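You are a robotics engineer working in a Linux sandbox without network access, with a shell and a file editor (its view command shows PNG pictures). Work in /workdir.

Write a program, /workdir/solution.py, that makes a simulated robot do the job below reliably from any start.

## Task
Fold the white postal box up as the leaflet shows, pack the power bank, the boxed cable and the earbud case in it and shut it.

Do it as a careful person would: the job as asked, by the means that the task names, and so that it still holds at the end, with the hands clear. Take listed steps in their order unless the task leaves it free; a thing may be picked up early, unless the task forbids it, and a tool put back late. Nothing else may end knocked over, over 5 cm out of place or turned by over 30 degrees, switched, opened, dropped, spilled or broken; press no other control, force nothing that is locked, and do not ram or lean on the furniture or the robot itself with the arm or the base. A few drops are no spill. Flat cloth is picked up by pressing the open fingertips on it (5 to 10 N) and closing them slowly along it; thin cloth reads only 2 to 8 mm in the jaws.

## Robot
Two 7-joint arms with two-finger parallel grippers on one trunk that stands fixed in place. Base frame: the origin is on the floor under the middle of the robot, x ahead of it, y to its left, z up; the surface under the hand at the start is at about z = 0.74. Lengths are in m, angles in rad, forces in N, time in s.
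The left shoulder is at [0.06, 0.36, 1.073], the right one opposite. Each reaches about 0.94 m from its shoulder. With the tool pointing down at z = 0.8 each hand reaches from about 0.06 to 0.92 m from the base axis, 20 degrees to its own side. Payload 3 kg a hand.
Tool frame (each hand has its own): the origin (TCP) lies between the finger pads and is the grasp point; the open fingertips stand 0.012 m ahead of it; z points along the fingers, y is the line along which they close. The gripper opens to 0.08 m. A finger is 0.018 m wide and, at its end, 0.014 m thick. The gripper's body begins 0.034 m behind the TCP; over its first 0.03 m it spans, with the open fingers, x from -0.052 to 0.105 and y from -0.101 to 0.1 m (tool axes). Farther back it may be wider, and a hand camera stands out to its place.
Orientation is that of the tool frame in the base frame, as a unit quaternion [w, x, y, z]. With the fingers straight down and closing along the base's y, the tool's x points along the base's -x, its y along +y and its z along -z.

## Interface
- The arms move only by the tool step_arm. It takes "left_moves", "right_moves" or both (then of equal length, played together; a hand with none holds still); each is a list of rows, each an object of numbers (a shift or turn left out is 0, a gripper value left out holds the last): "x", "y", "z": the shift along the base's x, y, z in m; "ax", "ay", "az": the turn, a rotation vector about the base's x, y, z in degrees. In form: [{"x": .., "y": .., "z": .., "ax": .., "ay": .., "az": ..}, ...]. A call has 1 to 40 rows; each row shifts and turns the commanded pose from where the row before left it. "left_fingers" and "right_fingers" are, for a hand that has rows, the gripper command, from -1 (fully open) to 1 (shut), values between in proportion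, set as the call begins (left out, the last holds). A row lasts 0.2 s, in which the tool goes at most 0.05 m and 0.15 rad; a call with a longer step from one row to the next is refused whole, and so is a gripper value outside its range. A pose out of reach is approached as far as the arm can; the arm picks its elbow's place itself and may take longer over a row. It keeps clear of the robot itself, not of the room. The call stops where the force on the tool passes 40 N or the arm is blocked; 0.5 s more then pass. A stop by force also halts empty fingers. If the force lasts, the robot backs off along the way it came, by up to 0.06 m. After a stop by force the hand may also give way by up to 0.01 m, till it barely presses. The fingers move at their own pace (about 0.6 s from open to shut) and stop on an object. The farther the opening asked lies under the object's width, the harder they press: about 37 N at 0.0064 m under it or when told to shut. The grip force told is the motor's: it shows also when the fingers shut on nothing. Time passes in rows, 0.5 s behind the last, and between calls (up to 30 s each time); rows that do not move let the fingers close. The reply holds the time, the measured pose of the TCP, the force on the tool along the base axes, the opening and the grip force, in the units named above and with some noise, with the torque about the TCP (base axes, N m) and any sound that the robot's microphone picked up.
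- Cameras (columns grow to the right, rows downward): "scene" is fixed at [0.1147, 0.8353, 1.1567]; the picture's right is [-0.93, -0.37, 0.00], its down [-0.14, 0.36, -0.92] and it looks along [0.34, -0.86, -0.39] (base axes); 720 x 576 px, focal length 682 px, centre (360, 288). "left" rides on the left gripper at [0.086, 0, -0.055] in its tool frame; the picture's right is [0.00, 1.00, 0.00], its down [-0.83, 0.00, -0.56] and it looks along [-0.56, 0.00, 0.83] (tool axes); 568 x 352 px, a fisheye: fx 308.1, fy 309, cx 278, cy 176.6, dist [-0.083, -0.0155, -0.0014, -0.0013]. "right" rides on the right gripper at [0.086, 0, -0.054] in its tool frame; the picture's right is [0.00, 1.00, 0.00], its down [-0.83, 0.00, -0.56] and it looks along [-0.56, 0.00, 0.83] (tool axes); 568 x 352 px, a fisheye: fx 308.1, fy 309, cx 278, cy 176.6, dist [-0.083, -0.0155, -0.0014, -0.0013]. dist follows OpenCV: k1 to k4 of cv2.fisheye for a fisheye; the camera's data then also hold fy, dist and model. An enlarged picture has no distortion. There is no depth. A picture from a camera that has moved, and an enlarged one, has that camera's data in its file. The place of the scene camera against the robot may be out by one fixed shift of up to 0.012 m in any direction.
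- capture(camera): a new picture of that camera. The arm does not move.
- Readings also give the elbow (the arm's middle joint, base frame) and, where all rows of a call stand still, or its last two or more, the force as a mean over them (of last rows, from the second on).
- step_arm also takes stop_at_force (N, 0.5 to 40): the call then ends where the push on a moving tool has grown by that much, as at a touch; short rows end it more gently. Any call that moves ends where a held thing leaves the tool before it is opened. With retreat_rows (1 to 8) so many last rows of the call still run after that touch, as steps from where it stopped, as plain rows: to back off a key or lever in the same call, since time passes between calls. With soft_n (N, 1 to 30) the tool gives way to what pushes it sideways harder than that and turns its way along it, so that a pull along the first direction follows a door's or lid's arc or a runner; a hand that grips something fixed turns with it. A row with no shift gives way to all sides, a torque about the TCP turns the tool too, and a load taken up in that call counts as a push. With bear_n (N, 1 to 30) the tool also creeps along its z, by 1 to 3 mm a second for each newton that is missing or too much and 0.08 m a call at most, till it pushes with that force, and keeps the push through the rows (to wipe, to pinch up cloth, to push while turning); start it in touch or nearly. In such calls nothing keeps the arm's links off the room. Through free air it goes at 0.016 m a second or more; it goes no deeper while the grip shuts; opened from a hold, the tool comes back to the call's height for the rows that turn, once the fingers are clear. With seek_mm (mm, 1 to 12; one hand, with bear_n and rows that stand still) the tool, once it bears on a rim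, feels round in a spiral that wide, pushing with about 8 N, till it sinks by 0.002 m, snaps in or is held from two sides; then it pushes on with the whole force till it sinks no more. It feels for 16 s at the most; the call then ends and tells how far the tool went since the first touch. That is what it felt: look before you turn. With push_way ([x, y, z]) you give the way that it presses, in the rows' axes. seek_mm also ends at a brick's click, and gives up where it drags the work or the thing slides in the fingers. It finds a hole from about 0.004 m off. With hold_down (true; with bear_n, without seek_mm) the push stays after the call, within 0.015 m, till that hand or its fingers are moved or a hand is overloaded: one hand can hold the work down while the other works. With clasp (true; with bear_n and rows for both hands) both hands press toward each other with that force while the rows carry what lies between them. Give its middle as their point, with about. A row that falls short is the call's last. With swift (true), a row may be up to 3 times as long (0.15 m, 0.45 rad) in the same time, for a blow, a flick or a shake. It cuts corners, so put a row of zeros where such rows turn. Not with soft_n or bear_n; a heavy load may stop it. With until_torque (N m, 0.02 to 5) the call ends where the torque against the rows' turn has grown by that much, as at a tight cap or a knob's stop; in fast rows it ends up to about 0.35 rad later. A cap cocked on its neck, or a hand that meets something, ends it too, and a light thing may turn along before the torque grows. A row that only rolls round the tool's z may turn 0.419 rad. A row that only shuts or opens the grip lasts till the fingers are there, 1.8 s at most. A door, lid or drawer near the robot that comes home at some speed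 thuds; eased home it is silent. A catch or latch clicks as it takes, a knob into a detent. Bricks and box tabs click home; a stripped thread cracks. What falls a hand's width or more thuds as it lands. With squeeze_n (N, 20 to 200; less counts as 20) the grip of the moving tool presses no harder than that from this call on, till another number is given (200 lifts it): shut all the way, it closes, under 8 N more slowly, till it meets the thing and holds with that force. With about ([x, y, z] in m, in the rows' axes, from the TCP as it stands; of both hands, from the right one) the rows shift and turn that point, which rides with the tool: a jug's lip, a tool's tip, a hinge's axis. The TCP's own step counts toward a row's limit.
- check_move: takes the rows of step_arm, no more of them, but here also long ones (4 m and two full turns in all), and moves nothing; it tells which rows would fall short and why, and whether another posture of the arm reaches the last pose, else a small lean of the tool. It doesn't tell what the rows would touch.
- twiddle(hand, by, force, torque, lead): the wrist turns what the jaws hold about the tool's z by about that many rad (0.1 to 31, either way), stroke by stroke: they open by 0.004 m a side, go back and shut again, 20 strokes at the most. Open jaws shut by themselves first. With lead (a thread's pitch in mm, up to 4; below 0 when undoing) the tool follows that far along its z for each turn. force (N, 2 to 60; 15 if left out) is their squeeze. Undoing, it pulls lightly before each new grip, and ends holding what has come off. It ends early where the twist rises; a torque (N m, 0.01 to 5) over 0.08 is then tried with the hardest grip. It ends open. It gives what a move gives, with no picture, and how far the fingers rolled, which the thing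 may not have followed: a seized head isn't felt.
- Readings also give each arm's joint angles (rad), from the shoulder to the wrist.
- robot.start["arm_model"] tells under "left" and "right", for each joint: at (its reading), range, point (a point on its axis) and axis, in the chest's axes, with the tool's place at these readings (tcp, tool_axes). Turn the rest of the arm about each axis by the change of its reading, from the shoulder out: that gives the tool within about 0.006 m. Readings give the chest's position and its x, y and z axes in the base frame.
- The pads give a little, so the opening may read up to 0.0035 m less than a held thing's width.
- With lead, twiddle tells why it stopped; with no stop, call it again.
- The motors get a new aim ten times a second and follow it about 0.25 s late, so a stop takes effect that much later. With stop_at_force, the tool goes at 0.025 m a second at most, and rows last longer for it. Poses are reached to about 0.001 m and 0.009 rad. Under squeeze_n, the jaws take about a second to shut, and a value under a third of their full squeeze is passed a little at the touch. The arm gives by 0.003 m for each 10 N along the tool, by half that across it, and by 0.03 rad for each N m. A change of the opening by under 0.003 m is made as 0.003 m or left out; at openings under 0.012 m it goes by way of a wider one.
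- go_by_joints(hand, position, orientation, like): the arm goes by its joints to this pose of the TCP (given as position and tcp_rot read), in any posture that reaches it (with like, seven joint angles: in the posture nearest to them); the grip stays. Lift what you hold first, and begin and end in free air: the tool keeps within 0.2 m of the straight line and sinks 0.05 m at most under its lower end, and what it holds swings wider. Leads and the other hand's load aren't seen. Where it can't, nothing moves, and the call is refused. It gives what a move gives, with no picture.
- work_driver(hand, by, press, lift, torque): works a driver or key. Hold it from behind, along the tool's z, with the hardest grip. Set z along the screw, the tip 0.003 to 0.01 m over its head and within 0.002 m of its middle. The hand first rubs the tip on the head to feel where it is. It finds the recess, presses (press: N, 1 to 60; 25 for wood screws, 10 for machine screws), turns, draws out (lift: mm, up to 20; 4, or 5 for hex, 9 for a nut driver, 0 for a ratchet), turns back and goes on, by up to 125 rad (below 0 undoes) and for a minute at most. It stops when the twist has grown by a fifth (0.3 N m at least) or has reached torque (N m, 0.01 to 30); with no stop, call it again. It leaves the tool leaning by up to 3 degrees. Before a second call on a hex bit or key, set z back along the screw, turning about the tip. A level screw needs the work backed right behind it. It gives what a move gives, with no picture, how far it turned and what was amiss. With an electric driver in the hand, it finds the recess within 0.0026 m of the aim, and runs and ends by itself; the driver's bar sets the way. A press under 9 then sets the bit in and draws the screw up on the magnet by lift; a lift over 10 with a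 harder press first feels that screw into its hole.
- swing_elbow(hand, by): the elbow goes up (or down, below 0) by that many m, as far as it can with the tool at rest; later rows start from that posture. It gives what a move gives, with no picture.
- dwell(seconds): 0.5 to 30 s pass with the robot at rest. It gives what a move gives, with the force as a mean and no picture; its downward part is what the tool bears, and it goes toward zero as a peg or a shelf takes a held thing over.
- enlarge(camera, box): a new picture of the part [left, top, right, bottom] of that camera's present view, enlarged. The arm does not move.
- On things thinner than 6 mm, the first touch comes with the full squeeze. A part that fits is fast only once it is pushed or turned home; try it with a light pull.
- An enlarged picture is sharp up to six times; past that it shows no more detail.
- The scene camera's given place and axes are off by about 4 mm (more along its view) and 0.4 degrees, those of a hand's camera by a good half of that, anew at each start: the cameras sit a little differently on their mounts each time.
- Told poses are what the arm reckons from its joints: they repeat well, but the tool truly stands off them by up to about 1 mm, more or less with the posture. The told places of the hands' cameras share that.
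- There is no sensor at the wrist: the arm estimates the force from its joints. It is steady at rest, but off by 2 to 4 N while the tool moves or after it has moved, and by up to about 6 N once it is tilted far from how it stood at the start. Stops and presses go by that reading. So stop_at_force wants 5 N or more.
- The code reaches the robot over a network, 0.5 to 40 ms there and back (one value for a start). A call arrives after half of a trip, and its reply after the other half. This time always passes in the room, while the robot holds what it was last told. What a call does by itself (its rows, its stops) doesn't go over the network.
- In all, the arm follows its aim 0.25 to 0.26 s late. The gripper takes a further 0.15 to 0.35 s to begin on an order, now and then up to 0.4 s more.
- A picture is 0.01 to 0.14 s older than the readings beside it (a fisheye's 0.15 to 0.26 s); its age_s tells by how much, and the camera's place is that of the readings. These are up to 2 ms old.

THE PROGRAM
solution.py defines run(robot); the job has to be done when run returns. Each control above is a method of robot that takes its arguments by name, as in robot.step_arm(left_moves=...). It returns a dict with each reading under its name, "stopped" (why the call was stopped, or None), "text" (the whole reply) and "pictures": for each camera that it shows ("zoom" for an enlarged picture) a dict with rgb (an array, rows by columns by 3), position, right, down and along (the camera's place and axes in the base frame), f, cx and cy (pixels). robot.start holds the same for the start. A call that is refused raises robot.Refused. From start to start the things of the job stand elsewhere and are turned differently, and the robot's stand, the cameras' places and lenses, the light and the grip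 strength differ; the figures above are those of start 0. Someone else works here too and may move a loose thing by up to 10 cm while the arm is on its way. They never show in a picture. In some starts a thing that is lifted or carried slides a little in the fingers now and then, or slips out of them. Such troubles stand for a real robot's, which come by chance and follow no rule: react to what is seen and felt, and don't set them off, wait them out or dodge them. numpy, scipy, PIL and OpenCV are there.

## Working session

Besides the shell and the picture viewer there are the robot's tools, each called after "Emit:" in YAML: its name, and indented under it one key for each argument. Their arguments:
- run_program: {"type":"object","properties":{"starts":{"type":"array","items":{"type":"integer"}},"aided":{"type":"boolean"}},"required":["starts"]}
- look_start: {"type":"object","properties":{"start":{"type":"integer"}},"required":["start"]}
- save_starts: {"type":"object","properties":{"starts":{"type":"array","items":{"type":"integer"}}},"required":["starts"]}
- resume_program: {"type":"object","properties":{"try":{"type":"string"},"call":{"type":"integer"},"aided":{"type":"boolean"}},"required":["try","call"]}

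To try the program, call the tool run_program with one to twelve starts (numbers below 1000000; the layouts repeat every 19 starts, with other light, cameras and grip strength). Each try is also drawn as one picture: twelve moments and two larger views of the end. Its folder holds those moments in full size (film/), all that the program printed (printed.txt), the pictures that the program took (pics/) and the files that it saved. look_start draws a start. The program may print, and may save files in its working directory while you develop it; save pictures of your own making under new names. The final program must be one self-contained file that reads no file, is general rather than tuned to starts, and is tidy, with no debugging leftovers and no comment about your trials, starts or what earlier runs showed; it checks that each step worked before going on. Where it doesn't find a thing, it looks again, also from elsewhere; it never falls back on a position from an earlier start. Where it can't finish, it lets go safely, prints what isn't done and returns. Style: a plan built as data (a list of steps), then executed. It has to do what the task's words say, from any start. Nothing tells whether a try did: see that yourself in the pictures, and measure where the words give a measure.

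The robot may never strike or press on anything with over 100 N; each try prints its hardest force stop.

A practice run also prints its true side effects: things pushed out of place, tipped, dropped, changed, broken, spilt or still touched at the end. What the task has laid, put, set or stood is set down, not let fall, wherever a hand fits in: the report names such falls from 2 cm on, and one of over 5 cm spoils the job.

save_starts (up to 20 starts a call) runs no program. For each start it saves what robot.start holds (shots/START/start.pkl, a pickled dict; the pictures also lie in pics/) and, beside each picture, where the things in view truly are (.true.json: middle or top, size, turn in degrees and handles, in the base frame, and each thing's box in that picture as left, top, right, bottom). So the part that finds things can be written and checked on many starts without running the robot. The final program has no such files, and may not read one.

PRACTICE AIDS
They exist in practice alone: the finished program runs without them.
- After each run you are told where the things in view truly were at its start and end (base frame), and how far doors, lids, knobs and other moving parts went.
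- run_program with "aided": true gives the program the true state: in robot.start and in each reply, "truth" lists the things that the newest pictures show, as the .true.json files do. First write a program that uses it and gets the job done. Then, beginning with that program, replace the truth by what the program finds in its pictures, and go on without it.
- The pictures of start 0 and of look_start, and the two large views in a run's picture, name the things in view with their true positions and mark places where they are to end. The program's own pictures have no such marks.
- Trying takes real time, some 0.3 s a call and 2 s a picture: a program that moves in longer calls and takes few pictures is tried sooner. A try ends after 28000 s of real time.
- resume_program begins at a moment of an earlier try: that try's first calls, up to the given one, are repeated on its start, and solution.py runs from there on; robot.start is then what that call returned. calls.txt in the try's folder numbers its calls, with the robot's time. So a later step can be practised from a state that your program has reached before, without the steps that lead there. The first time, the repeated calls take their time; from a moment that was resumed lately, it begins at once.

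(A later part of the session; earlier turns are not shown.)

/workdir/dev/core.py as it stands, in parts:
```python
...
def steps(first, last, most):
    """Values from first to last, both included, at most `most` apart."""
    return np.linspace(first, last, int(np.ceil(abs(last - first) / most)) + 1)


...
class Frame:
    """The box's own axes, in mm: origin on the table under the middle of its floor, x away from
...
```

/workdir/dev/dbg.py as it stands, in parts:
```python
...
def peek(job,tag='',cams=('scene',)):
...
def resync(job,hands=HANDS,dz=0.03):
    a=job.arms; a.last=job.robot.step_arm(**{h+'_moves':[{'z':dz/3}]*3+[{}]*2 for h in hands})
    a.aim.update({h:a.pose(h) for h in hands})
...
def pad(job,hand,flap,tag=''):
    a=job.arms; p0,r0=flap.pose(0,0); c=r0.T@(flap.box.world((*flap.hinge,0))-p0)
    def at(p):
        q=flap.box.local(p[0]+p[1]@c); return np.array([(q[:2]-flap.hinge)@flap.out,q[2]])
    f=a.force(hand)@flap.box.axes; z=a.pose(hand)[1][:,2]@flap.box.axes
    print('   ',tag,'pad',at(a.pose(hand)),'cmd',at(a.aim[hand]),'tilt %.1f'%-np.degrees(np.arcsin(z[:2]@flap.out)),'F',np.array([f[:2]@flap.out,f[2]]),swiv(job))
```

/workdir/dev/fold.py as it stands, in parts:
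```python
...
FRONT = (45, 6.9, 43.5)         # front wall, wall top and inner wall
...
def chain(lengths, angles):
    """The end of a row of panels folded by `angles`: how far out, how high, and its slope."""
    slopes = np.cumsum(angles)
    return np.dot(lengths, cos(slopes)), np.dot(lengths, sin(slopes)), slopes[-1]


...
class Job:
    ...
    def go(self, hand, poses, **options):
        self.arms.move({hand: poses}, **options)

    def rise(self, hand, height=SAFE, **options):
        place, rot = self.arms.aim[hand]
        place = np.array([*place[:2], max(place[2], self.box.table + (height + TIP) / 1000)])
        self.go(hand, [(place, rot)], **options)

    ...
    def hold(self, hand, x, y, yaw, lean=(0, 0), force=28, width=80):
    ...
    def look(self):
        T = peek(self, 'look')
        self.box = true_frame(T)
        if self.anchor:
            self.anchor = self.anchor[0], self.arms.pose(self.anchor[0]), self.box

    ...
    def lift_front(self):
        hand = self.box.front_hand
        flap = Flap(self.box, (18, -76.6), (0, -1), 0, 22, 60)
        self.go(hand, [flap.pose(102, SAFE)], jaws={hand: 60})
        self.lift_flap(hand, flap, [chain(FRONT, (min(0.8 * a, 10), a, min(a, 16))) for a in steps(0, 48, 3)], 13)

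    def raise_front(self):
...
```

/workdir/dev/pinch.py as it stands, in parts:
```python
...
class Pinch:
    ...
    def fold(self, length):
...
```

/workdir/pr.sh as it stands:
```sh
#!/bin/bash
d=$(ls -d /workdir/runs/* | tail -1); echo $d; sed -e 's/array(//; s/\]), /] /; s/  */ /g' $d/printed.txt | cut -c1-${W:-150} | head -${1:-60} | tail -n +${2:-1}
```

Emit:
resume_program:
  try: "044_start5"
  call: 86
  aided: true

```text
start 5: the program crashed; ended at 179 s after 11 calls; force stops 0; side effects: post box is still touched; picture: runs/046_start5/film.png
truly, at the start (base frame, m): white postal box middle [0.451, 0.046, 0.741], turned 2.0 degrees; power bank middle [0.5, 0.49, 0.75], turned 94.0 degrees; white postal box inside top [0.451, 0.047, 0.743], turned 2.0 degrees; boxed cable middle [0.575, -0.237, 0.75], turned 54.0 degrees; earbud case middle [0.457, -0.36, 0.75], turned -166.0 degrees; white postal box right lid wing middle [0.558, 0.246, 0.741], turned to 0.0 degrees (shut 90.0, open 0.0); box leaflet middle [0.844, 0.251, 0.873], turned -95.0 degrees; white postal box inner wall middle [0.457, -0.105, 0.741], turned to 0.0 degrees (shut 90.0, open 0.0); white postal box right back ear middle [0.572, 0.149, 0.741], turned to 0.0 degrees (shut 90.0, open 0.0); white postal box wall top middle [0.456, -0.079, 0.741], turned to -0.0 degrees (shut 90.0, open 0.0); white postal box right front ear middle [0.579, -0.052, 0.741], turned to -0.0 degrees (shut 90.0, open 0.0); white postal box front wall middle [0.455, -0.054, 0.741], turned to -0.0 degrees (shut 90.0, open 0.0); white postal box lid middle [0.444, 0.239, 0.741], turned to 0.0 degrees (shut 90.0, open 0.0); white postal box lid flap middle [0.441, 0.328, 0.741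], turned to 0.0 degrees (shut 90.0, open 0.0); white postal box back wall middle [0.448, 0.145, 0.741], turned to -0.0 degrees (shut 90.0, open 0.0); white postal box right side middle [0.575, 0.05, 0.741], turned to 0.0 degrees (shut 90.0, open 0.0)
truly, at the end (base frame, m): white postal box middle [0.451, 0.047, 0.741], turned 2.0 degrees; power bank middle [0.5, 0.49, 0.75], turned 94.0 degrees; white postal box inside top [0.451, 0.049, 0.743], turned 2.0 degrees; white postal box back wall middle [0.447, 0.146, 0.741], turned to 0.0 degrees (shut 90.0, open 0.0); white postal box left front ear middle [0.38, -0.026, 0.765], turned to 95.9 degrees (shut 90.0, open 0.0); white postal box right front ear middle [0.529, -0.02, 0.767], turned to 95.2 degrees (shut 90.0, open 0.0); white postal box right side middle [0.555, 0.051, 0.764], turned to 84.6 degrees (shut 90.0, open 0.0); white postal box left side middle [0.348, 0.043, 0.764], turned to 86.9 degrees (shut 90.0, open 0.0); white postal box front wall middle [0.455, -0.052, 0.741], turned to -0.0 degrees (shut 90.0, open 0.0); white postal box wall top middle [0.456, -0.078, 0.742], turned to 5.3 degrees (shut 90.0, open 0.0); white postal box right back ear middle [0.559, 0.149, 0.763], turned to -18.0 degrees (shut 90.0, open 0.0); white postal box left back ear middle [0.332, 0.138, 0.763], turned to -30.5 degrees (shut 90.0, open 0.0); white postal box inner wall middle [0.457, -0.103, 0.744], turned to -1.5 degrees (shut 90.0, open 0.0); white postal box lid middle [0.444, 0.24, 0.741], turned to -0.0 degrees (shut 90.0, open 0.0); white postal box right lid wing middle [0.558, 0.248, 0.742], turned to 0.0 degrees (shut 90.0, open 0.0); white postal box left lid wing middle [0.33, 0.239, 0.742],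 turned to 0.0 degrees (shut 90.0, open 0.0)
truly, parts that move: white postal box right lid wing turns from 90 (shut) to 0 (open) degrees: 0 at the start, 0 to 0 on the way, 0 at the end; white postal box inner wall turns from 90 (shut) to 0 (open) degrees: 0 at the start, -1.5 to 0 on the way, -1.5 at the end; white postal box right back ear turns from 90 (shut) to 0 (open) degrees: 0 at the start, -18 to 0 on the way, -18 at the end; white postal box wall top turns from 90 (shut) to 0 (open) degrees: -0 at the start, -0 to 5.3 on the way, 5.3 at the end; white postal box right front ear turns from 90 (shut) to 0 (open) degrees: -0 at the start, -0 to 95.2 on the way, 95.2 at the end; white postal box front wall turns from 90 (shut) to 0 (open) degrees: -0 at the start, -0 to -0 on the way, -0 at the end; white postal box lid turns from 90 (shut) to 0 (open) degrees: 0 at the start, 0 to 0 on the way, -0 at the end; white postal box lid flap turns from 90 (shut) to 0 (open) degrees: 0 at the start, 0 to 0 on the way, 0 at the end
    lack 0.0 pad [93.6  0.8] cmd [87.4 -0.5] tilt 2.7 F [12.2  4.4] [33, 30]
    up pad [53.1 51.1] cmd [52.3 50.5] tilt 3.5 F [-0.1 -1.2] [33, 27]
  ## up t=170 (array([-0. ,  0.4,  1. ]), 2.0, 0) wtop=5 rfear=95 iwall=-2 lfear=96 rside=85 lside=87 rbear=-18 lbear=-30
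  ## look t=171 (array([-0. ,  0.4,  1. ]), 2.0, 0) iwall=-2 wtop=5 rfear=95 rside=85 lside=87 lfear=96 rbear=-18 lbear=-30
Traceback (most recent call last):
  File "solution.py", line 390, in run
    j.lift_front(); j.look(); j.raise_front()
                              ~~~~~~~~~~~~~^^
  File "solution.py", line 345, in raise_front
    self.go(hand, path, pace=7)
    ~~~~~~~^^^^^^^^^^^^^^^^^^^^
  File "solution.py", line 208, in go
    self.arms.move({hand: poses}, **options)
    ~~~~~~~~~~~~~~^^^^^^^^^^^^^^^^^^^^^^^^^^
  File "solution.py", line 85, in move
    raise Failed("the arm stopped: %s" % trouble)
<run_path>.Failed: the arm stopped: row 26 (row 26: the arm would meet the other arm; short by 0.004 m and 0.0 rad)
```

```bash
cd /workdir && ./pr.sh 16
```

```text
/workdir/runs/046_start5
 lack 0.0 pad [93.6 0.8] cmd [87.4 -0.5] tilt 2.7 F [12.2 4.4] [33, 30]
 up pad [53.1 51.1] cmd [52.3 50.5] tilt 3.5 F [-0.1 -1.2] [33, 27]
 ## up t=170 ([-0. , 0.4, 1. ] 2.0, 0) wtop=5 rfear=95 iwall=-2 lfear=96 rside=85 lside=87 rbear=-18 lbear=-30
 ## look t=171 ([-0. , 0.4, 1. ] 2.0, 0) iwall=-2 wtop=5 rfear=95 rside=85 lside=87 lfear=96 rbear=-18 lbear=-30
Traceback (most recent call last):
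 File "solution.py", line 390, in run
 j.lift_front(); j.look(); j.raise_front()
 ~~~~~~~~~~~~~^^
 File "solution.py", line 345, in raise_front
 self.go(hand, path, pace=7)
 ~~~~~~~^^^^^^^^^^^^^^^^^^^^
 File "solution.py", line 208, in go
```

```bash
cd /workdir && ls && cat mk.sh pr.sh && cat dev/core.py dev/dbg.py
```

```text
__pycache__
dev
mk.sh
pics
pr.sh
runs
shots
solution.py
start0
summ.py
#!/bin/bash
cd /workdir; cat "$@" > solution.py; python3 -m py_compile solution.py
#!/bin/bash
d=$(ls -d /workdir/runs/* | tail -1); echo $d; sed -e 's/array(//; s/\]), /] /; s/  */ /g' $d/printed.txt | cut -c1-${W:-150} | head -${1:-60} | tail -n +${2:-1}
"""Fold the postal box, pack the three things in it and shut it."""
import cv2
import numpy as np
from scipy.spatial.transform import Rotation

HANDS = ("left", "right")
TABLE_Z = 0.74
DOWN = np.diag([-1.0, 1.0, -1.0])
ELBOW_OUT = [-1.0, 0.65, 1.35, 2.5, -0.85, 0.85, -0.6]
TIP = 12            # the fingertips stand this far ahead of the TCP


def sin(degrees):
    return np.sin(np.radians(degrees))


def cos(degrees):
    return np.cos(np.radians(degrees))


def turn(axis, degrees):
    return Rotation.from_euler(axis, degrees, degrees=True).as_matrix()


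def steps(first, last, most):
    """Values from first to last, both included, at most `most` apart."""
    return np.linspace(first, last, int(np.ceil(abs(last - first) / most)) + 1)


class Failed(Exception):
    """A step did not do what it should."""


# ---------------------------------------------------------------- moving the arms

class Arms:
    """Turns lists of poses (place in m, rotation matrix) into rows for step_arm."""

    def __init__(self, robot):
        self.robot = robot
        self.last = robot.start
        self.aim = {hand: self.pose(hand) for hand in HANDS}

    def pose(self, hand):
        w, x, y, z = self.last[hand + "_tcp_rot"]
        return np.array(self.last[hand + "_position"]), Rotation.from_quat([x, y, z, w]).as_matrix()

    def force(self, hand):
        return np.array(self.last[hand + "_force"])

    def opening(self, hand):
        return 1000 * self.last[hand + "_opening"]

    def rows(self, hand, poses, pace, spin):
        """The poses passed row by row, no more than `pace` mm and `spin` degrees apart."""
        out, (p, r) = [], self.aim[hand]
        for q, s in poses:
            w = Rotation.from_matrix(s @ r.T).as_rotvec()
            n = int(np.ceil(max(1e-6, 1000 * np.linalg.norm(q - p) / pace, np.degrees(np.linalg.norm(w)) / spin)))
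            out += [(p + (q - p) * k / n, Rotation.from_rotvec(w * k / n).as_matrix() @ r) for k in range(1, n + 1)]
            p, r = q, s
        return out

    def deltas(self, hand, path):
        out, (p, r) = [], self.aim[hand]
        for q, s in path:
            w = Rotation.from_matrix(s @ r.T).as_rotvec(degrees=True)
            out.append(dict(zip(("x", "y", "z", "ax", "ay", "az"), map(float, (*(q - p), *w)))))
            p, r = q, s
        return out

    def move(self, goals, pace=40, spin=8, jaws=None, rest=0, **options):
        """Takes each hand of `goals` through its poses; `jaws` gives openings in mm."""
        paths = {hand: self.rows(hand, poses or [self.aim[hand]], pace, spin) for hand, poses in goals.items()}
        length = max(map(len, paths.values())) + rest
        paths = {hand: path + [path[-1]] * (length - len(path)) for hand, path in paths.items()}
        for hand, width in (jaws or {}).items():
            options[hand + "_fingers"] = float(1 - width / 40)
        for i in range(0, length, 40):
            moves = {hand + "_moves": self.deltas(hand, path[i:i + 40]) for hand, path in paths.items()}
            self.last = self.robot.step_arm(**moves, **options)
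            trouble = self.last["stopped"] or next((v for k, v in self.last.items() if "out of reach" in k), None)
            if trouble:
                self.aim.update({hand: self.pose(hand) for hand in paths})
                raise Failed("the arm stopped: %s" % trouble)
            self.aim.update({hand: path[i:i + 40][-1] for hand, path in paths.items()})

    def spread(self, hand):
        """Takes the hand to its waiting place with the elbow out, which leaves room for the other wrist."""
        side = 1 if hand == "left" else -1
        x, y, z, w = Rotation.from_matrix(turn("z", -90 * side) @ DOWN).as_quat()
        self.last = self.robot.go_by_joints(hand=hand, position=[0.45, 0.16 * side, 0.952], orientation=[w, x, y, z], like=ELBOW_OUT)
        self.aim[hand] = self.pose(hand)

    def grip(self, hand, width, **options):
        self.move({hand: []}, jaws={hand: width}, **options)

    def wait(self, seconds):
        self.last = self.robot.dwell(seconds=seconds)


class Frame:
    """The box's own axes, in mm: origin on the table under the middle of its floor, x away from
    the robot, y toward the lid. With the lid on the robot's right they are a mirror image, and
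    the two arms swap their parts."""

    def __init__(self, x, y, yaw, table=TABLE_Z):
        self.x, self.y, self.yaw, self.table = x, y, yaw, table
        self.mirror = 1 if cos(yaw) > 0 else -1
        self.origin = np.array([x, y, table])
        self.axes = turn("z", yaw) @ np.diag([self.mirror, 1, 1])
        self.lid_hand, self.front_hand = HANDS[::self.mirror]

    def world(self, point):
        return self.origin + np.asarray(point, float) @ self.axes.T / 1000

    def local(self, point):
        return 1000 * (np.asarray(point, float) - self.origin) @ self.axes

    def pose(self, point, yaw, lean=(0, 0), part=(0, 0)):
        """The tool's pose that puts a part of the fingertips at `point`. The fingers point down, the
        camera is toward -x turned by `yaw`, and the wrist leans toward +x and +y by `lean` degrees.
        `part` is the way from the middle of the tips to that part, before the leaning."""
        tilt = turn("y", lean[0]) @ turn("x", -lean[1])
        place = np.asarray(point, float) - tilt @ [*part, -TIP]
        return self.world(place), self.axes @ tilt @ turn("z", yaw) @ DOWN @ np.diag([1, self.mirror, 1])

# ---- debugging helpers
np.set_printoptions(precision=1, suppress=True, linewidth=200)
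PIV={'inner wall':(0,-.1285),'wall top':(0,-.1216),'front wall':(0,-.0766),'right front ear':(.1247,-.0731),'left front ear':(-.1247,-.0731),'right lid wing':(.097,.1933),'left lid wing':(-.097,.1933),'right back ear':(.1247,.0731),'left back ear':(-.1247,.0731),'right side':(.1016,0),'left side':(-.1016,0),'lid':(0,.1216),'lid flap':(0,.2646),'back wall':(0,.0766)}
def true_frame(th):
    A=[(0,0)];Bq=[th['white postal box']['centre'][:2]]
    for k,v in PIV.items():
        t=th.get('white postal box '+k)
        if t and t['pivot'][2]<0.7435: A.append(v);Bq.append(t['pivot'][:2])
    if len(A)<4: return Frame(*Bq[0],th['white postal box']['yaw'])
    A=np.array(A);Bq=np.array(Bq);a=A-A.mean(0);b=Bq-Bq.mean(0)
    yaw=np.degrees(np.arctan2((a[:,0]*b[:,1]-a[:,1]*b[:,0]).sum(),(a*b).sum()))
    return Frame(*(Bq.mean(0)-turn('z',yaw)[:2,:2]@A.mean(0)),yaw)
def peek(job,tag='',cams=('scene',)):
    T={}
    for c in cams:
        if c=='zoom':
            sc=job.robot.start['pictures']['scene'] if 'scene' in job.robot.start.get('pictures',{}) else job.robot.capture(camera='scene')['pictures']['scene']
            d=job.box.world([0,20,30])-sc['position']; z=d@sc['along']; u,v=sc['cx']+sc['f']*(d@sc['right'])/z, sc['cy']+sc['f']*(d@sc['down'])/z; w=sc['f']*0.2/z
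            r=job.robot.enlarge(camera='scene',box=[max(0,int(u-w)),max(0,int(v-w*.8)),min(720,int(u+w)),min(576,int(v+w*.8))])
        else: r=job.robot.capture(camera=c)
        for t in r.get('truth',[]): T[t['name']]=t
    bx=T.get('white postal box')
    ab=lambda k:''.join(w[0] if i<len(k.split())-1 else w[:4] for i,w in enumerate(k.split()))
    print('  ##',tag,'t=%.0f'%job.arms.last['clock'],bx and (job.box.local(bx['centre']),bx['yaw'],bx['tilt']),' '.join('%s=%.0f'%(ab(k[17:]),t['now']) for k,t in T.items() if 'now' in t and abs(t['now'])>1))
    return T
def tell(job,hand,tag=''):
    a=job.arms; tip=lambda p:job.box.local(p[0]+p[1][:,2]*0.012)
    print('   ',tag,hand[0],tip(a.pose(hand)),'err',tip(a.pose(hand))-tip(a.aim[hand]),'F',a.force(hand)@job.box.axes,'o=%.1f'%a.opening(hand),*[(k,v) for k,v in a.last.items() if 'sound' in k or 'hear' in k or 'micro' in k])
def resync(job,hands=HANDS,dz=0.03):
    a=job.arms; a.last=job.robot.step_arm(**{h+'_moves':[{'z':dz/3}]*3+[{}]*2 for h in hands})
    a.aim.update({h:a.pose(h) for h in hands})
def swiv(job):
    o=[]
    for h in HANDS:
        sg=1 if h=='left' else -1; sh=np.array([.06,.36*sg,1.073]); p,r=job.arms.pose(h); u=p-0.21*r[:,2]-sh; u/=np.linalg.norm(u)
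        e=np.array(job.arms.last[h+'_elbow'])-sh; up=np.array([0,0,1.])-u*u[2]; up/=np.linalg.norm(up)
        o.append(round(float(np.degrees(np.arctan2(e@np.cross(up,u)*sg,e@up)))))
    return o
def pad(job,hand,flap,tag=''):
    a=job.arms; p0,r0=flap.pose(0,0); c=r0.T@(flap.box.world((*flap.hinge,0))-p0)
    def at(p):
        q=flap.box.local(p[0]+p[1]@c); return np.array([(q[:2]-flap.hinge)@flap.out,q[2]])
    f=a.force(hand)@flap.box.axes; z=a.pose(hand)[1][:,2]@flap.box.axes
    print('   ',tag,'pad',at(a.pose(hand)),'cmd',at(a.aim[hand]),'tilt %.1f'%-np.degrees(np.arcsin(z[:2]@flap.out)),'F',np.array([f[:2]@flap.out,f[2]]),swiv(job))
```

```bash
cd /workdir && cat dev/fold.py dev/e6.py dev/e13.py dev/e14.py
```

```text
# ---------------------------------------------------------------- the folding moves

CARD = 2.8
FINGER = 14
HALF = 1.4          # half the card's thickness; the creases lie this high over the table
FRONT = (45, 6.9, 43.5)         # front wall, wall top and inner wall
SAFE = 80           # fingertips travel at this height


def chain(lengths, angles):
    """The end of a row of panels folded by `angles`: how far out, how high, and its slope."""
    slopes = np.cumsum(angles)
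    return np.dot(lengths, cos(slopes)), np.dot(lengths, sin(slopes)), slopes[-1]


class Flap:
    """A flap's place, and how the outer finger's pad meets its edge."""

    def __init__(self, box, hinge, out, yaw, aside, width=80):
        self.box, self.hinge, self.out = box, np.array(hinge), np.array(out)
        self.yaw, self.aside, self.width = yaw, aside, width

    def pose(self, along, up, tilt=3.5):
        camera = -np.array([cos(self.yaw), sin(self.yaw)])
        part = self.width / 2 * self.out + 8.5 * np.sign(self.aside) * camera
        return self.box.pose((*(self.hinge + along * self.out), up), self.yaw, self.aside * camera + tilt * self.out, part)


class Job:
    def __init__(self, robot):
        self.robot = robot
        self.arms = Arms(robot)
        self.box = self.anchor = None

    def go(self, hand, poses, **options):
        self.arms.move({hand: poses}, **options)

    def rise(self, hand, height=SAFE, **options):
        place, rot = self.arms.aim[hand]
        place = np.array([*place[:2], max(place[2], self.box.table + (height + TIP) / 1000)])
        self.go(hand, [(place, rot)], **options)

    def aside(self, pose, y):
        """The same pose at travelling height in the lane at y."""
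        x, _, z = self.box.local(pose[0])
        return self.box.world((x, y, max(z, SAFE + TIP))), pose[1]

    def leave(self, hand, lane):
        self.rise(hand)
        self.go(hand, [self.aside(self.arms.aim[hand], lane)])

    def hold(self, hand, x, y, yaw, lean=(0, 0), force=28, width=80):
        pose = self.box.pose
        self.go(hand, [pose((x, y, SAFE), yaw, lean), pose((x, y, 14), yaw, lean)], jaws={hand: width})
        free = self.arms.force(hand)
        self.go(hand, [pose((x, y, 2.8 - 0.22 * force), yaw, lean)], pace=4, rest=1)
        for _ in range(3):
            lack = [0, 0, force] - (self.arms.force(hand) - free * [1, 1, 0])
            if np.abs(lack).max() < 3:
                break
            place, rot = self.arms.aim[hand]
            self.go(hand, [(place - lack * [0.0003, 0.0003, 0.00025], rot)], pace=3, rest=1)
        self.anchor = hand, self.arms.pose(hand), self.box
        tell(self, hand, 'hold')

    def follow_holder(self):
        hand, (place, rot), box = self.anchor
        now, turned = self.arms.pose(hand)
        spin = Rotation.from_matrix(turned @ rot.T).as_rotvec(degrees=True)[2]
        origin = now + TIP / 1000 * turned[:, 2] + turn("z", spin) @ (box.origin - place - TIP / 1000 * rot[:, 2])
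        self.box = Frame(*origin[:2], box.yaw + spin, box.table)

    def look(self):
        T = peek(self, 'look')
        self.box = true_frame(T)
        if self.anchor:
            self.anchor = self.anchor[0], self.arms.pose(self.anchor[0]), self.box

    def meet_edge(self, hand, flap, length, push):
        """Sets the pad's corner on the table beside the flap's edge and pushes it against that edge.
        Returns how far inside the edge the hand is then aimed, and the force read in free air."""
        out = self.box.axes @ [*flap.out, 0]
        self.go(hand, [flap.pose(length + 6, 8)], pace=20)
        free = self.arms.force(hand)
        self.go(hand, [flap.pose(length + 5, -0.5)], pace=3)
        inset = 0.5 * push
        for _ in range(5):
            self.go(hand, [flap.pose(length - inset, -0.5)], pace=2)
            lack = push - (self.arms.force(hand) - free) @ out
            if lack < 2:
                break
            inset += min(0.55 * lack, 4)
        pad(self, hand, flap, 'lack %.1f' % lack)
        return inset, free

    def lift_flap(self, hand, flap, edges, push):
        """Pushes the pad against the flap's edge and takes it along `edges` by friction."""
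        length = edges[0][0]
        inset, free = self.meet_edge(hand, flap, length, push)
        give, path = 0.45 * push, []
        for along, up, slope in edges[1:]:
            lead = min(slope / 4, 4)
            path.append(flap.pose(along - give * cos(slope) - lead * sin(slope) + give - inset, up - give * sin(slope) + lead * cos(slope) - 0.5))
        self.go(hand, path, pace=6)
        pad(self, hand, flap, 'up'); peek(self, 'up')
        self.go(hand, [flap.pose(length + 6, 0.7 * up)], pace=10)

    def lift_side(self, side):
        hand = self.box.front_hand
        flap = Flap(self.box, (101.6 * side, -32), (side, 0), 90, 22)
        above = flap.pose(51, SAFE)
        self.go(hand, [self.aside(above, -120), above], jaws={hand: 80})
        self.lift_flap(hand, flap, [chain([45], [a]) for a in steps(0, 60, 5)], 14)
        self.leave(hand, -120)

    def push_flap(self, hand, flap, length, last, dwell):
        """Pushes a flap that stands a little open on to `last` degrees and lets it come back."""
        radius = length - 8

        def behind(a):
            if a <= 90:
                return flap.pose((length - 3) * cos(a) + HALF * sin(a), max(2.0, HALF + length * sin(a) - 8 - 6 * cos(a)))
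            return flap.pose(radius * cos(a) + HALF * sin(a), HALF + radius * sin(a) - HALF * cos(a))

        self.go(hand, [flap.pose(length + 8, 20), flap.pose(length + 6, 3)], pace=15)
        self.go(hand, [behind(a) for a in steps(18, last, 7)], pace=7)
        tell(self, hand, 'over'); peek(self, 'over')
        if dwell:
            self.arms.wait(dwell)
        self.go(hand, [behind(a) for a in steps(last, max(10, last * 0.5 - 12), 12)[1:]], pace=15)
        self.follow_holder()

    def fold_side(self, side):
        hand = self.box.front_hand
        flap = Flap(self.box, (101.6 * side, -52), (side, 0), 90, 20)
        above = flap.pose(53, SAFE)
        self.go(hand, [self.aside(above, -110), above], jaws={hand: 80})
        self.push_flap(hand, flap, 45, 161, 15)
        self.leave(hand, -110)

    def fold_ear(self, side, end, last=154):
        """end: -1 for a front ear, 1 for a back ear. The shut fingers lean away from the ear, so
        that they push it low down and don't tip the side that it hangs on."""
        hand = self.box.front_hand

        def behind(a, gap=0, z=11):
            off = 8.7 * abs(cos(a)) + 13 * abs(sin(a)) + HALF + gap
            inward, outward = 36 * sin(a) - off * cos(a), 36 * cos(a) + off * sin(a)
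            return self.box.pose((side * (101.6 - inward), end * (73.1 + outward), z), 0, (side * 6 * cos(a), end * 17 * max(sin(a), 0)))

        self.go(hand, [behind(-40, 4, SAFE)], jaws={hand: 0})
        self.go(hand, [behind(-40, 4)], pace=25)
        self.go(hand, [behind(a) for a in steps(-40, last, 10)], pace=9)
        tell(self, hand, 'ear'); peek(self, 'ear over')
        self.arms.wait(6)
        self.go(hand, [behind(a) for a in steps(last, 65, 15)[1:]], pace=15)
        self.rise(hand)

    def lift_front(self):
        hand = self.box.front_hand
        flap = Flap(self.box, (18, -76.6), (0, -1), 0, 22, 60)
        self.go(hand, [flap.pose(102, SAFE)], jaws={hand: 60})
        self.lift_flap(hand, flap, [chain(FRONT, (min(0.8 * a, 10), a, min(a, 16))) for a in steps(0, 48, 3)], 13)

    def raise_front(self):
        hand = self.box.front_hand
        flap = Flap(self.box, (0, -76.6), (0, -1), 0, 0, 45)
        path = []
        for a in steps(0, 84, 4):
            along, up, _ = chain(FRONT, (a, 18 + min(a, 10), 3 + min(a, 10)))
            path.append(flap.pose(along - np.interp(a, (20, 60), (3, -2)), max(4.5, up - 9), min(15 + 0.5 * a, 35)))
        self.go(hand, [flap.pose(104, 30, 15), flap.pose(104, 4.5, 15)], pace=12, jaws={hand: 45})
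        self.go(hand, path, pace=7)
        pad(self, hand, flap, 'front up'); peek(self, 'front up')
        self.go(hand, [flap.pose(40, 80, 35), flap.pose(85, 65, 35)], pace=15)
        peek(self, 'front rests')

    def insist(self, hand, pose, **options):
        """Goes on to the pose where the card, slipping under the finger, ends the move early."""
        for _ in range(3):
            try:
                return self.go(hand, [pose], **options)
            except Failed as stop:
                print('   !!', stop)
                trouble = stop
        raise trouble

    def roll_front(self):
        """The inner finger pushes the inner wall up, over the ears and down, and the outer one
        then brings the front wall back upright against it."""
        hand = self.box.front_hand

        def press(angles, reach, tilt, width=None, gap=0, ahead=0):
            along, up, slope = chain((*FRONT[:2], reach), angles)
            off = HALF + gap + FINGER * max(0, sin(slope + tilt))
            along, up = along + off * sin(slope), up - off * cos(slope)
            if width is None:
                width = (HALF - along * sin(angles[0]) + up * cos(angles[0])) / sin(angles[0] + tilt)
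            return self.box.pose((0, -76.6 - along + ahead, HALF + up), 0, (0, -tilt), (0, width / 2)), width

        start = press((42, 20, 4), 22, 35, 36, gap=14)[0]
        self.go(hand, [self.aside(start, -200)], jaws={hand: 36})
        self.go(hand, [start], pace=20)
        self.go(hand, [press((a, 26, 12), 20, 35, 36)[0] for a in steps(42, 90, 6)], pace=7)
        tell(self, hand, 'upright'); peek(self, 'upright')
        for angles in ((88, 45, 15), (80, 65, 16), (70, 85, 16), (62, 100, 16), (58, 108, 16)):
            self.insist(hand, press(angles, 20, 33, 36, gap=-3)[0], pace=3)
            tell(self, hand, 'over'); peek(self, 'over')
        for angles, tilt in (((70, 100, 16), 28), ((82, 94, 18), 18), ((92, 90, 25), 8), ((92, 90, 45), 4), ((92, 90, 62), 3), ((92, 90, 76), 2), ((92, 90, 88), 1)):
            pose, width = press(angles, 21, tilt, gap=-3, ahead=np.interp(angles[0], (70, 92), (0, 4)))
            self.insist(hand, pose, pace=3, spin=3, jaws={hand: width})
            tell(self, hand, 'roll %.0f' % width); peek(self, 'roll')
        self.arms.grip(hand, 40, rest=3)
        peek(self, 'open', (hand, 'zoom'))

def run(robot):
    j=Job(robot); j.box=true_frame({t['name']:t for t in robot.start['truth']}); b=j.box
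    W,L=b.front_hand,b.lid_hand
    j.arms.spread('right'); j.arms.spread('left')
    j.hold(L,0,28,-90,(0,20),force=30); j.look()
    for s in (1,-1):
        j.lift_side(s); j.look()
    j.rise(L,20)
    j.hold(L,0,45,-90,(0,4),force=30); j.look()
    for s in (1,-1):
        j.fold_side(s); peek(j,'side')
    j.look()
    for s in (1,-1):
        j.fold_ear(s,-1,155); peek(j,'ear')
    j.look(); print('CALL',j.arms.last['clock'],j.box.x,j.box.y,j.box.yaw)
    j.go(W,[j.box.pose((0,-170,SAFE),90),j.box.pose((0,-170,SAFE),0)])
    j.lift_front(); j.look(); print('CALL',j.arms.last['clock'],j.box.x,j.box.y,j.box.yaw)

def run(robot):
    j=Job(robot); b=j.box=Frame(0.4545,0.046,2); W,L=b.front_hand,b.lid_hand
    resync(j,(L,),0.03); j.look()
    j.hold(L,0,45,-90,(0,4),force=30); j.look()
    for s in (1,-1):
        j.fold_side(s); peek(j,'side')
    j.rise(L)
    j.hold(L,0,105,-90,(0,4),force=20); j.look()
    j.go(W,[j.box.pose((0,-130,SAFE),90),j.box.pose((0,-130,SAFE),0)])
    for s in (1,-1):
        j.fold_ear(s,-1); peek(j,'ear')
    j.leave(W,-170); j.rise(L)
    j.hold(L,0,35,-90,(0,4),force=30); j.look(); print('CALL',j.arms.last['clock'],j.box.x,j.box.y,j.box.yaw)
    j.lift_front(); j.look(); print('CALL',j.arms.last['clock'],j.box.x,j.box.y,j.box.yaw)

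def run(robot):
    j=Job(robot); b=j.box=Frame(0.45105535,0.0465524,2.032); W,L=b.front_hand,b.lid_hand
    j.lift_front(); j.look(); j.raise_front()
    j.rise(W); resync(j,(L,),0.03)
    j.hold(L,0,66,-90,(0,4),force=30); j.look(); print('CALL',j.arms.last['clock'],j.box.x,j.box.y,j.box.yaw)
    j.roll_front()
```

```bash
cd /workdir && ls dev runs | head -100 && ls runs/046_start5 runs/046_start5/* | head -50 && cat runs/046_start5/printed.txt | cut -c1-220 && cat dev/fold_old.py | head -150
```

```text
dev:
core.py
core_old.py
dbg.py
e1.py
e10.py
e11.py
e12.py
e13.py
e14.py
e2.py
e3.py
e4.py
e5.py
e6.py
e7.py
e8.py
e9.py
fold.py
fold_old.py
fold_onehand.py
g1.py
g2.py
kin.py
kin2.py
lay.py
lib0.py
o1.py
o2.py
pinch.py
piv.py
post.py
vis0.py

runs:
002_start2
003_start15
004_start1
005_start1
006_start1
007_start1
008_start1
009_start1
010_start1
011_start12
012_start12
013_start18
014_start5
015_start5
016_start5
017_start5
018_start5
019_start5
020_start5
021_start5
022_start5
023_start5
024_start5
025_start5
026_start5
027_start5
028_start5
029_start5
030_start5
031_start5
032_start5
033_start5
034_start5
035_start5
036_start5
037_start5
038_start5
039_start5
040_start5
041_start5
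042_start5
043_start5
044_start5
045_start5
046_start5
runs/046_start5/calls.txt
runs/046_start5/film.png
runs/046_start5/printed.txt
runs/046_start5/solution.py

runs/046_start5:
calls.txt
film
film.png
pics
printed.txt
solution.py

runs/046_start5/film:
00_159s.png
01_159s.png
02_159s.png
03_159s.png
04_170s.png
05_170s.png
06_170s.png
07_170s.png
08_171s.png
09_171s.png
10_179s.png
11_179s.png

runs/046_start5/pics:
109_scene.json
109_scene.png
117_scene.json
117_scene.png
119_scene.json
119_scene.png
    lack 0.0 pad [93.6  0.8] cmd [87.4 -0.5] tilt 2.7 F [12.2  4.4] [33, 30]
    up pad [53.1 51.1] cmd [52.3 50.5] tilt 3.5 F [-0.1 -1.2] [33, 27]
  ## up t=170 (array([-0. ,  0.4,  1. ]), 2.0, 0) wtop=5 rfear=95 iwall=-2 lfear=96 rside=85 lside=87 rbear=-18 lbear=-30
  ## look t=171 (array([-0. ,  0.4,  1. ]), 2.0, 0) iwall=-2 wtop=5 rfear=95 rside=85 lside=87 lfear=96 rbear=-18 lbear=-30
Traceback (most recent call last):
  File "solution.py", line 390, in run
    j.lift_front(); j.look(); j.raise_front()
                              ~~~~~~~~~~~~~^^
  File "solution.py", line 345, in raise_front
    self.go(hand, path, pace=7)
    ~~~~~~~^^^^^^^^^^^^^^^^^^^^
  File "solution.py", line 208, in go
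    self.arms.move({hand: poses}, **options)
    ~~~~~~~~~~~~~~^^^^^^^^^^^^^^^^^^^^^^^^^^
  File "solution.py", line 85, in move
    raise Failed("the arm stopped: %s" % trouble)
<run_path>.Failed: the arm stopped: row 26 (row 26: the arm would meet the other arm; short by 0.004 m and 0.0 rad)

# ---------------------------------------------------------------- the folding moves

HALF = 1.4          # half the card's thickness; the creases lie this high over the table
SAFE = 80           # fingertips travel at this height


def chain(lengths, angles):
    """The end of a row of panels folded by `angles`: how far out, how high, and its slope."""
    slopes = np.cumsum(angles)
    return np.dot(lengths, cos(slopes)), np.dot(lengths, sin(slopes)), slopes[-1]


class Flap:
    """A flap's place, and how the outer finger's pad meets its edge."""

    def __init__(self, box, hinge, out, yaw, aside, width=80):
        self.box, self.hinge, self.out = box, np.array(hinge), np.array(out)
        self.yaw, self.aside, self.width = yaw, aside, width

    def pose(self, along, up, tilt=2.5):
        camera = -np.array([cos(self.yaw), sin(self.yaw)])
        part = self.width / 2 * self.out + 8.5 * np.sign(self.aside) * camera
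        return self.box.pose((*(self.hinge + along * self.out), up), self.yaw, self.aside * camera + tilt * self.out, part)


class Job:
    def __init__(self, robot):
        self.robot = robot
        self.arms = Arms(robot)
        self.box = None

    def go(self, hand, poses, **options):
        self.arms.move({hand: poses}, **options)

    def rise(self, hand, height=SAFE, **options):
        place, rot = self.arms.aim[hand]
        place = np.array([*place[:2], max(place[2], self.box.table + (height + TIP) / 1000)])
        self.go(hand, [(place, rot)], **options)

    def aside(self, pose, y):
        """The same pose at travelling height in the lane at y."""
        x, _, z = self.box.local(pose[0])
        return self.box.world((x, y, max(z, SAFE + TIP))), pose[1]

    def leave(self, hand, lane):
        self.rise(hand)
        self.go(hand, [self.aside(self.arms.aim[hand], lane)])

    def hold(self, hand, x, y, yaw, lean=(0, 0), force=28, width=80):
        pose = self.box.pose
        self.go(hand, [pose((x, y, SAFE), yaw, lean), pose((x, y, 14), yaw, lean)], jaws={hand: width})
        free = self.arms.force(hand)
        self.go(hand, [pose((x, y, 2.8 - 0.22 * force), yaw, lean)], pace=4, rest=1)
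        for _ in range(3):
            lack = [0, 0, force] - (self.arms.force(hand) - free * [1, 1, 0])
            if np.abs(lack).max() < 3:
                break
            place, rot = self.arms.aim[hand]
            self.go(hand, [(place - lack * [0.0003, 0.0003, 0.00025], rot)], pace=3, rest=1)
        self.anchor = hand, self.arms.pose(hand), self.box
        tell(self, hand, 'hold')

    def follow_holder(self):
        hand, (place, rot), box = self.anchor
        now, turned = self.arms.pose(hand)
        spin = Rotation.from_matrix(turned @ rot.T).as_rotvec(degrees=True)[2]
        origin = now + TIP / 1000 * turned[:, 2] + turn("z", spin) @ (box.origin - place - TIP / 1000 * rot[:, 2])
        self.box = Frame(*origin[:2], box.yaw + spin, box.table)

    def lift_flap(self, hand, flap, edges, push, lane):
        """Pushes the pad against the flap's edge and takes the edge up with it by friction. A lift
        that slips still leaves the edge a little raised, so that the next one grips better."""
        length = edges[0][0]
        above = flap.pose(length + 7, SAFE)
        self.go(hand, [self.aside(above, lane), above], jaws={hand: flap.width})
        for _ in range(4):
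            flap.box = self.box
            out = self.box.axes @ [*flap.out, 0]
            self.go(hand, [flap.pose(length + 7, 9)], pace=20)
            free = self.arms.force(hand)
            self.go(hand, [flap.pose(length + 6, -1)], pace=3)
            inset = 0.25 * push
            for along, up, slope in edges:
                for _ in range(2 if up else 5):
                    self.go(hand, [flap.pose(along - inset * cos(slope), up - 1 - inset * sin(slope))], pace=4 if up else 2)
                    felt = (self.arms.force(hand) - free) @ (out * cos(slope) + [0, 0, sin(slope)])
                    tell(self, hand, 'slope %.0f inset %.1f felt %.1f' % (slope, inset, felt)); tell(self, self.anchor[0], '      ')
                    if felt > push - 1.5 or (up and felt < 4):
                        break
                    inset += min(0.45 * (push - felt), 3)
                if felt < 4:
                    break
            peek(self, 'up')
            self.go(hand, [flap.pose(length + 9, max(up, 9))], pace=10)
            self.follow_holder()
            flap.box = self.box
            if felt >= 4:
                return
        raise Failed("the flap slips off the finger")

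    def push_flap(self, hand, flap, length, last, dwell):
        """Pushes a flap that stands a little open on to `last` degrees and lets it come back."""
        radius = length - 8

        def behind(a):
            if a <= 90:
                return flap.pose((length - 3) * cos(a) + HALF * sin(a), max(2.0, HALF + length * sin(a) - 8 - 6 * cos(a)))
            return flap.pose(radius * cos(a) + HALF * sin(a), HALF + radius * sin(a) - HALF * cos(a))

        self.go(hand, [flap.pose(length + 8, 20), flap.pose(length + 8, 3)], pace=12)
        self.go(hand, [behind(a) for a in steps(18, last, 7)], pace=7)
        tell(self, hand, 'over'); peek(self, 'over')
        if dwell:
            self.arms.wait(dwell)
        self.go(hand, [behind(a) for a in steps(last, max(10, last * 0.5 - 12), 12)[1:]], pace=15)
        self.follow_holder()

    def fold_side(self, side):
        hand = self.box.front_hand
        self.lift_flap(hand, Flap(self.box, (101.6 * side, -25), (side, 0), 90, 22), [chain([45], [a]) for a in (0, 8, 16, 24, 32)], 15, -110)
        peek(self, 'lifted')
        self.push_flap(hand, Flap(self.box, (101.6 * side, -64), (side, 0), 90, 20), 45, 157, 20)
        self.leave(hand, -110)

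    def fold_ear(self, side, end, last):
        """end: -1 for a front ear, 1 for a back ear."""
        hand = self.box.front_hand if end < 0 else self.box.lid_hand

        def behind(a, gap=0, lift=0):
            z, inward_lean = np.interp(a, (60, last), (20, 9)), np.interp(a, (80, 130), (0, 14))
            off = np.interp(inward_lean, (0, 14), (18, 14)) * abs(cos(a)) + 9 * abs(sin(a)) + HALF + gap
            inward, outward = 36 * sin(a) - off * cos(a), 36 * cos(a) + off * sin(a)
            return self.box.pose((side * (102 - inward), end * (73.1 + outward), z + lift), -90 * end, (-side * inward_lean, 10 * end))

        self.go(hand, [behind(-25, 10, SAFE - 20), behind(-25, 10)], jaws={hand: 0})
        self.go(hand, [behind(a) for a in steps(-25, last, 10)], pace=9)
        peek(self, 'ear over')
        self.arms.wait(4)
        self.go(hand, [behind(a, 0, np.interp(a, (60, last), (-11, 0))) for a in steps(last, 60, 15)[1:]], pace=15)
        self.leave(hand, 110 * end)

    def raise_front(self):
        hand, panels = self.box.front_hand, (45, 6.9, 43.5)
        edges = [chain(panels, (0.9 * min(a, 10), a, a)) for a in range(0, 29, 4)]
        self.lift_flap(hand, Flap(self.box, (0, -76.6), (0, -1), 0, 0), edges, 19, -160)
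        peek(self, 'front lifted')
        flap = Flap(self.box, (0, -76.6), (0, -1), 0, 0, 45)
        path = []
        for a in steps(0, 60, 4):
```

View /workdir/start0/pics/000_scene.png

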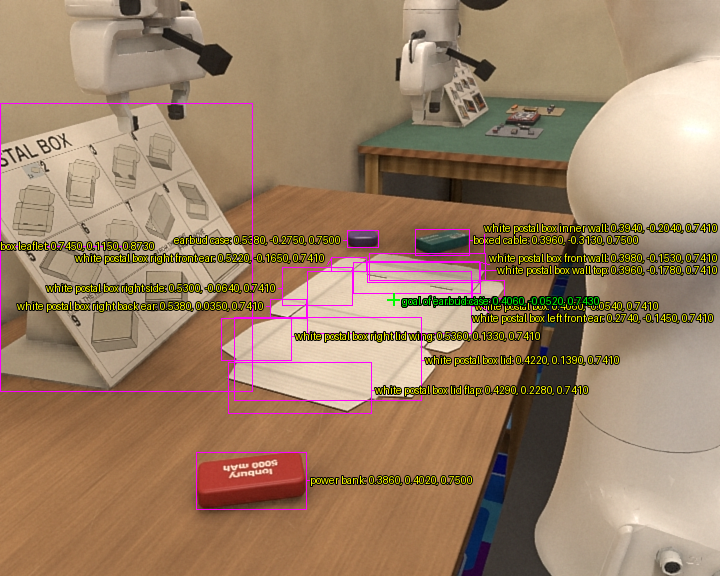

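```bash
cd /workdir && python3 - <<'E'
s=open('dev/fold.py').read()
s=s.replace("[chain(FRONT, (min(0.8 * a, 10), a, min(a, 16))) for a in steps(0, 48, 3)], 13)","[chain(FRONT, (0, a, min(a, 16))) for a in steps(0, 52, 4)], 14)")
s=s.replace("""        self.go(hand, path, pace=6)
        pad(self, hand, flap, 'up'); peek(self, 'up')
""","""        for i in range(0, len(path), DBG_STEP):
            self.go(hand, path[i:i + DBG_STEP], pace=6)
            pad(self, hand, flap, 'up'); peek(self, 'up')
""")
s=s.replace("CARD = 2.8\n","DBG_STEP = 99\nCARD = 2.8\n")
s=s.replace("for a in steps(0, 84, 4):","for a in steps(0, 68, 4):")
open('dev/fold.py','w').write(s)
E
cat > dev/e15.py <<'E'

def run(robot):
    global DBG_STEP
    DBG_STEP=3
    j=Job(robot); b=j.box=Frame(0.45105535,0.0465524,2.032); W,L=b.front_hand,b.lid_hand
    j.lift_front(); j.look(); j.raise_front()
    j.rise(W); resync(j,(L,),0.03)
    j.hold(L,0,66,-90,(0,4),force=30); j.look(); print('CALL',j.arms.last['clock'],j.box.x,j.box.y,j.box.yaw)
E
./mk.sh dev/core.py dev/dbg.py dev/fold.py dev/e15.py
```

```text
(no output)
```

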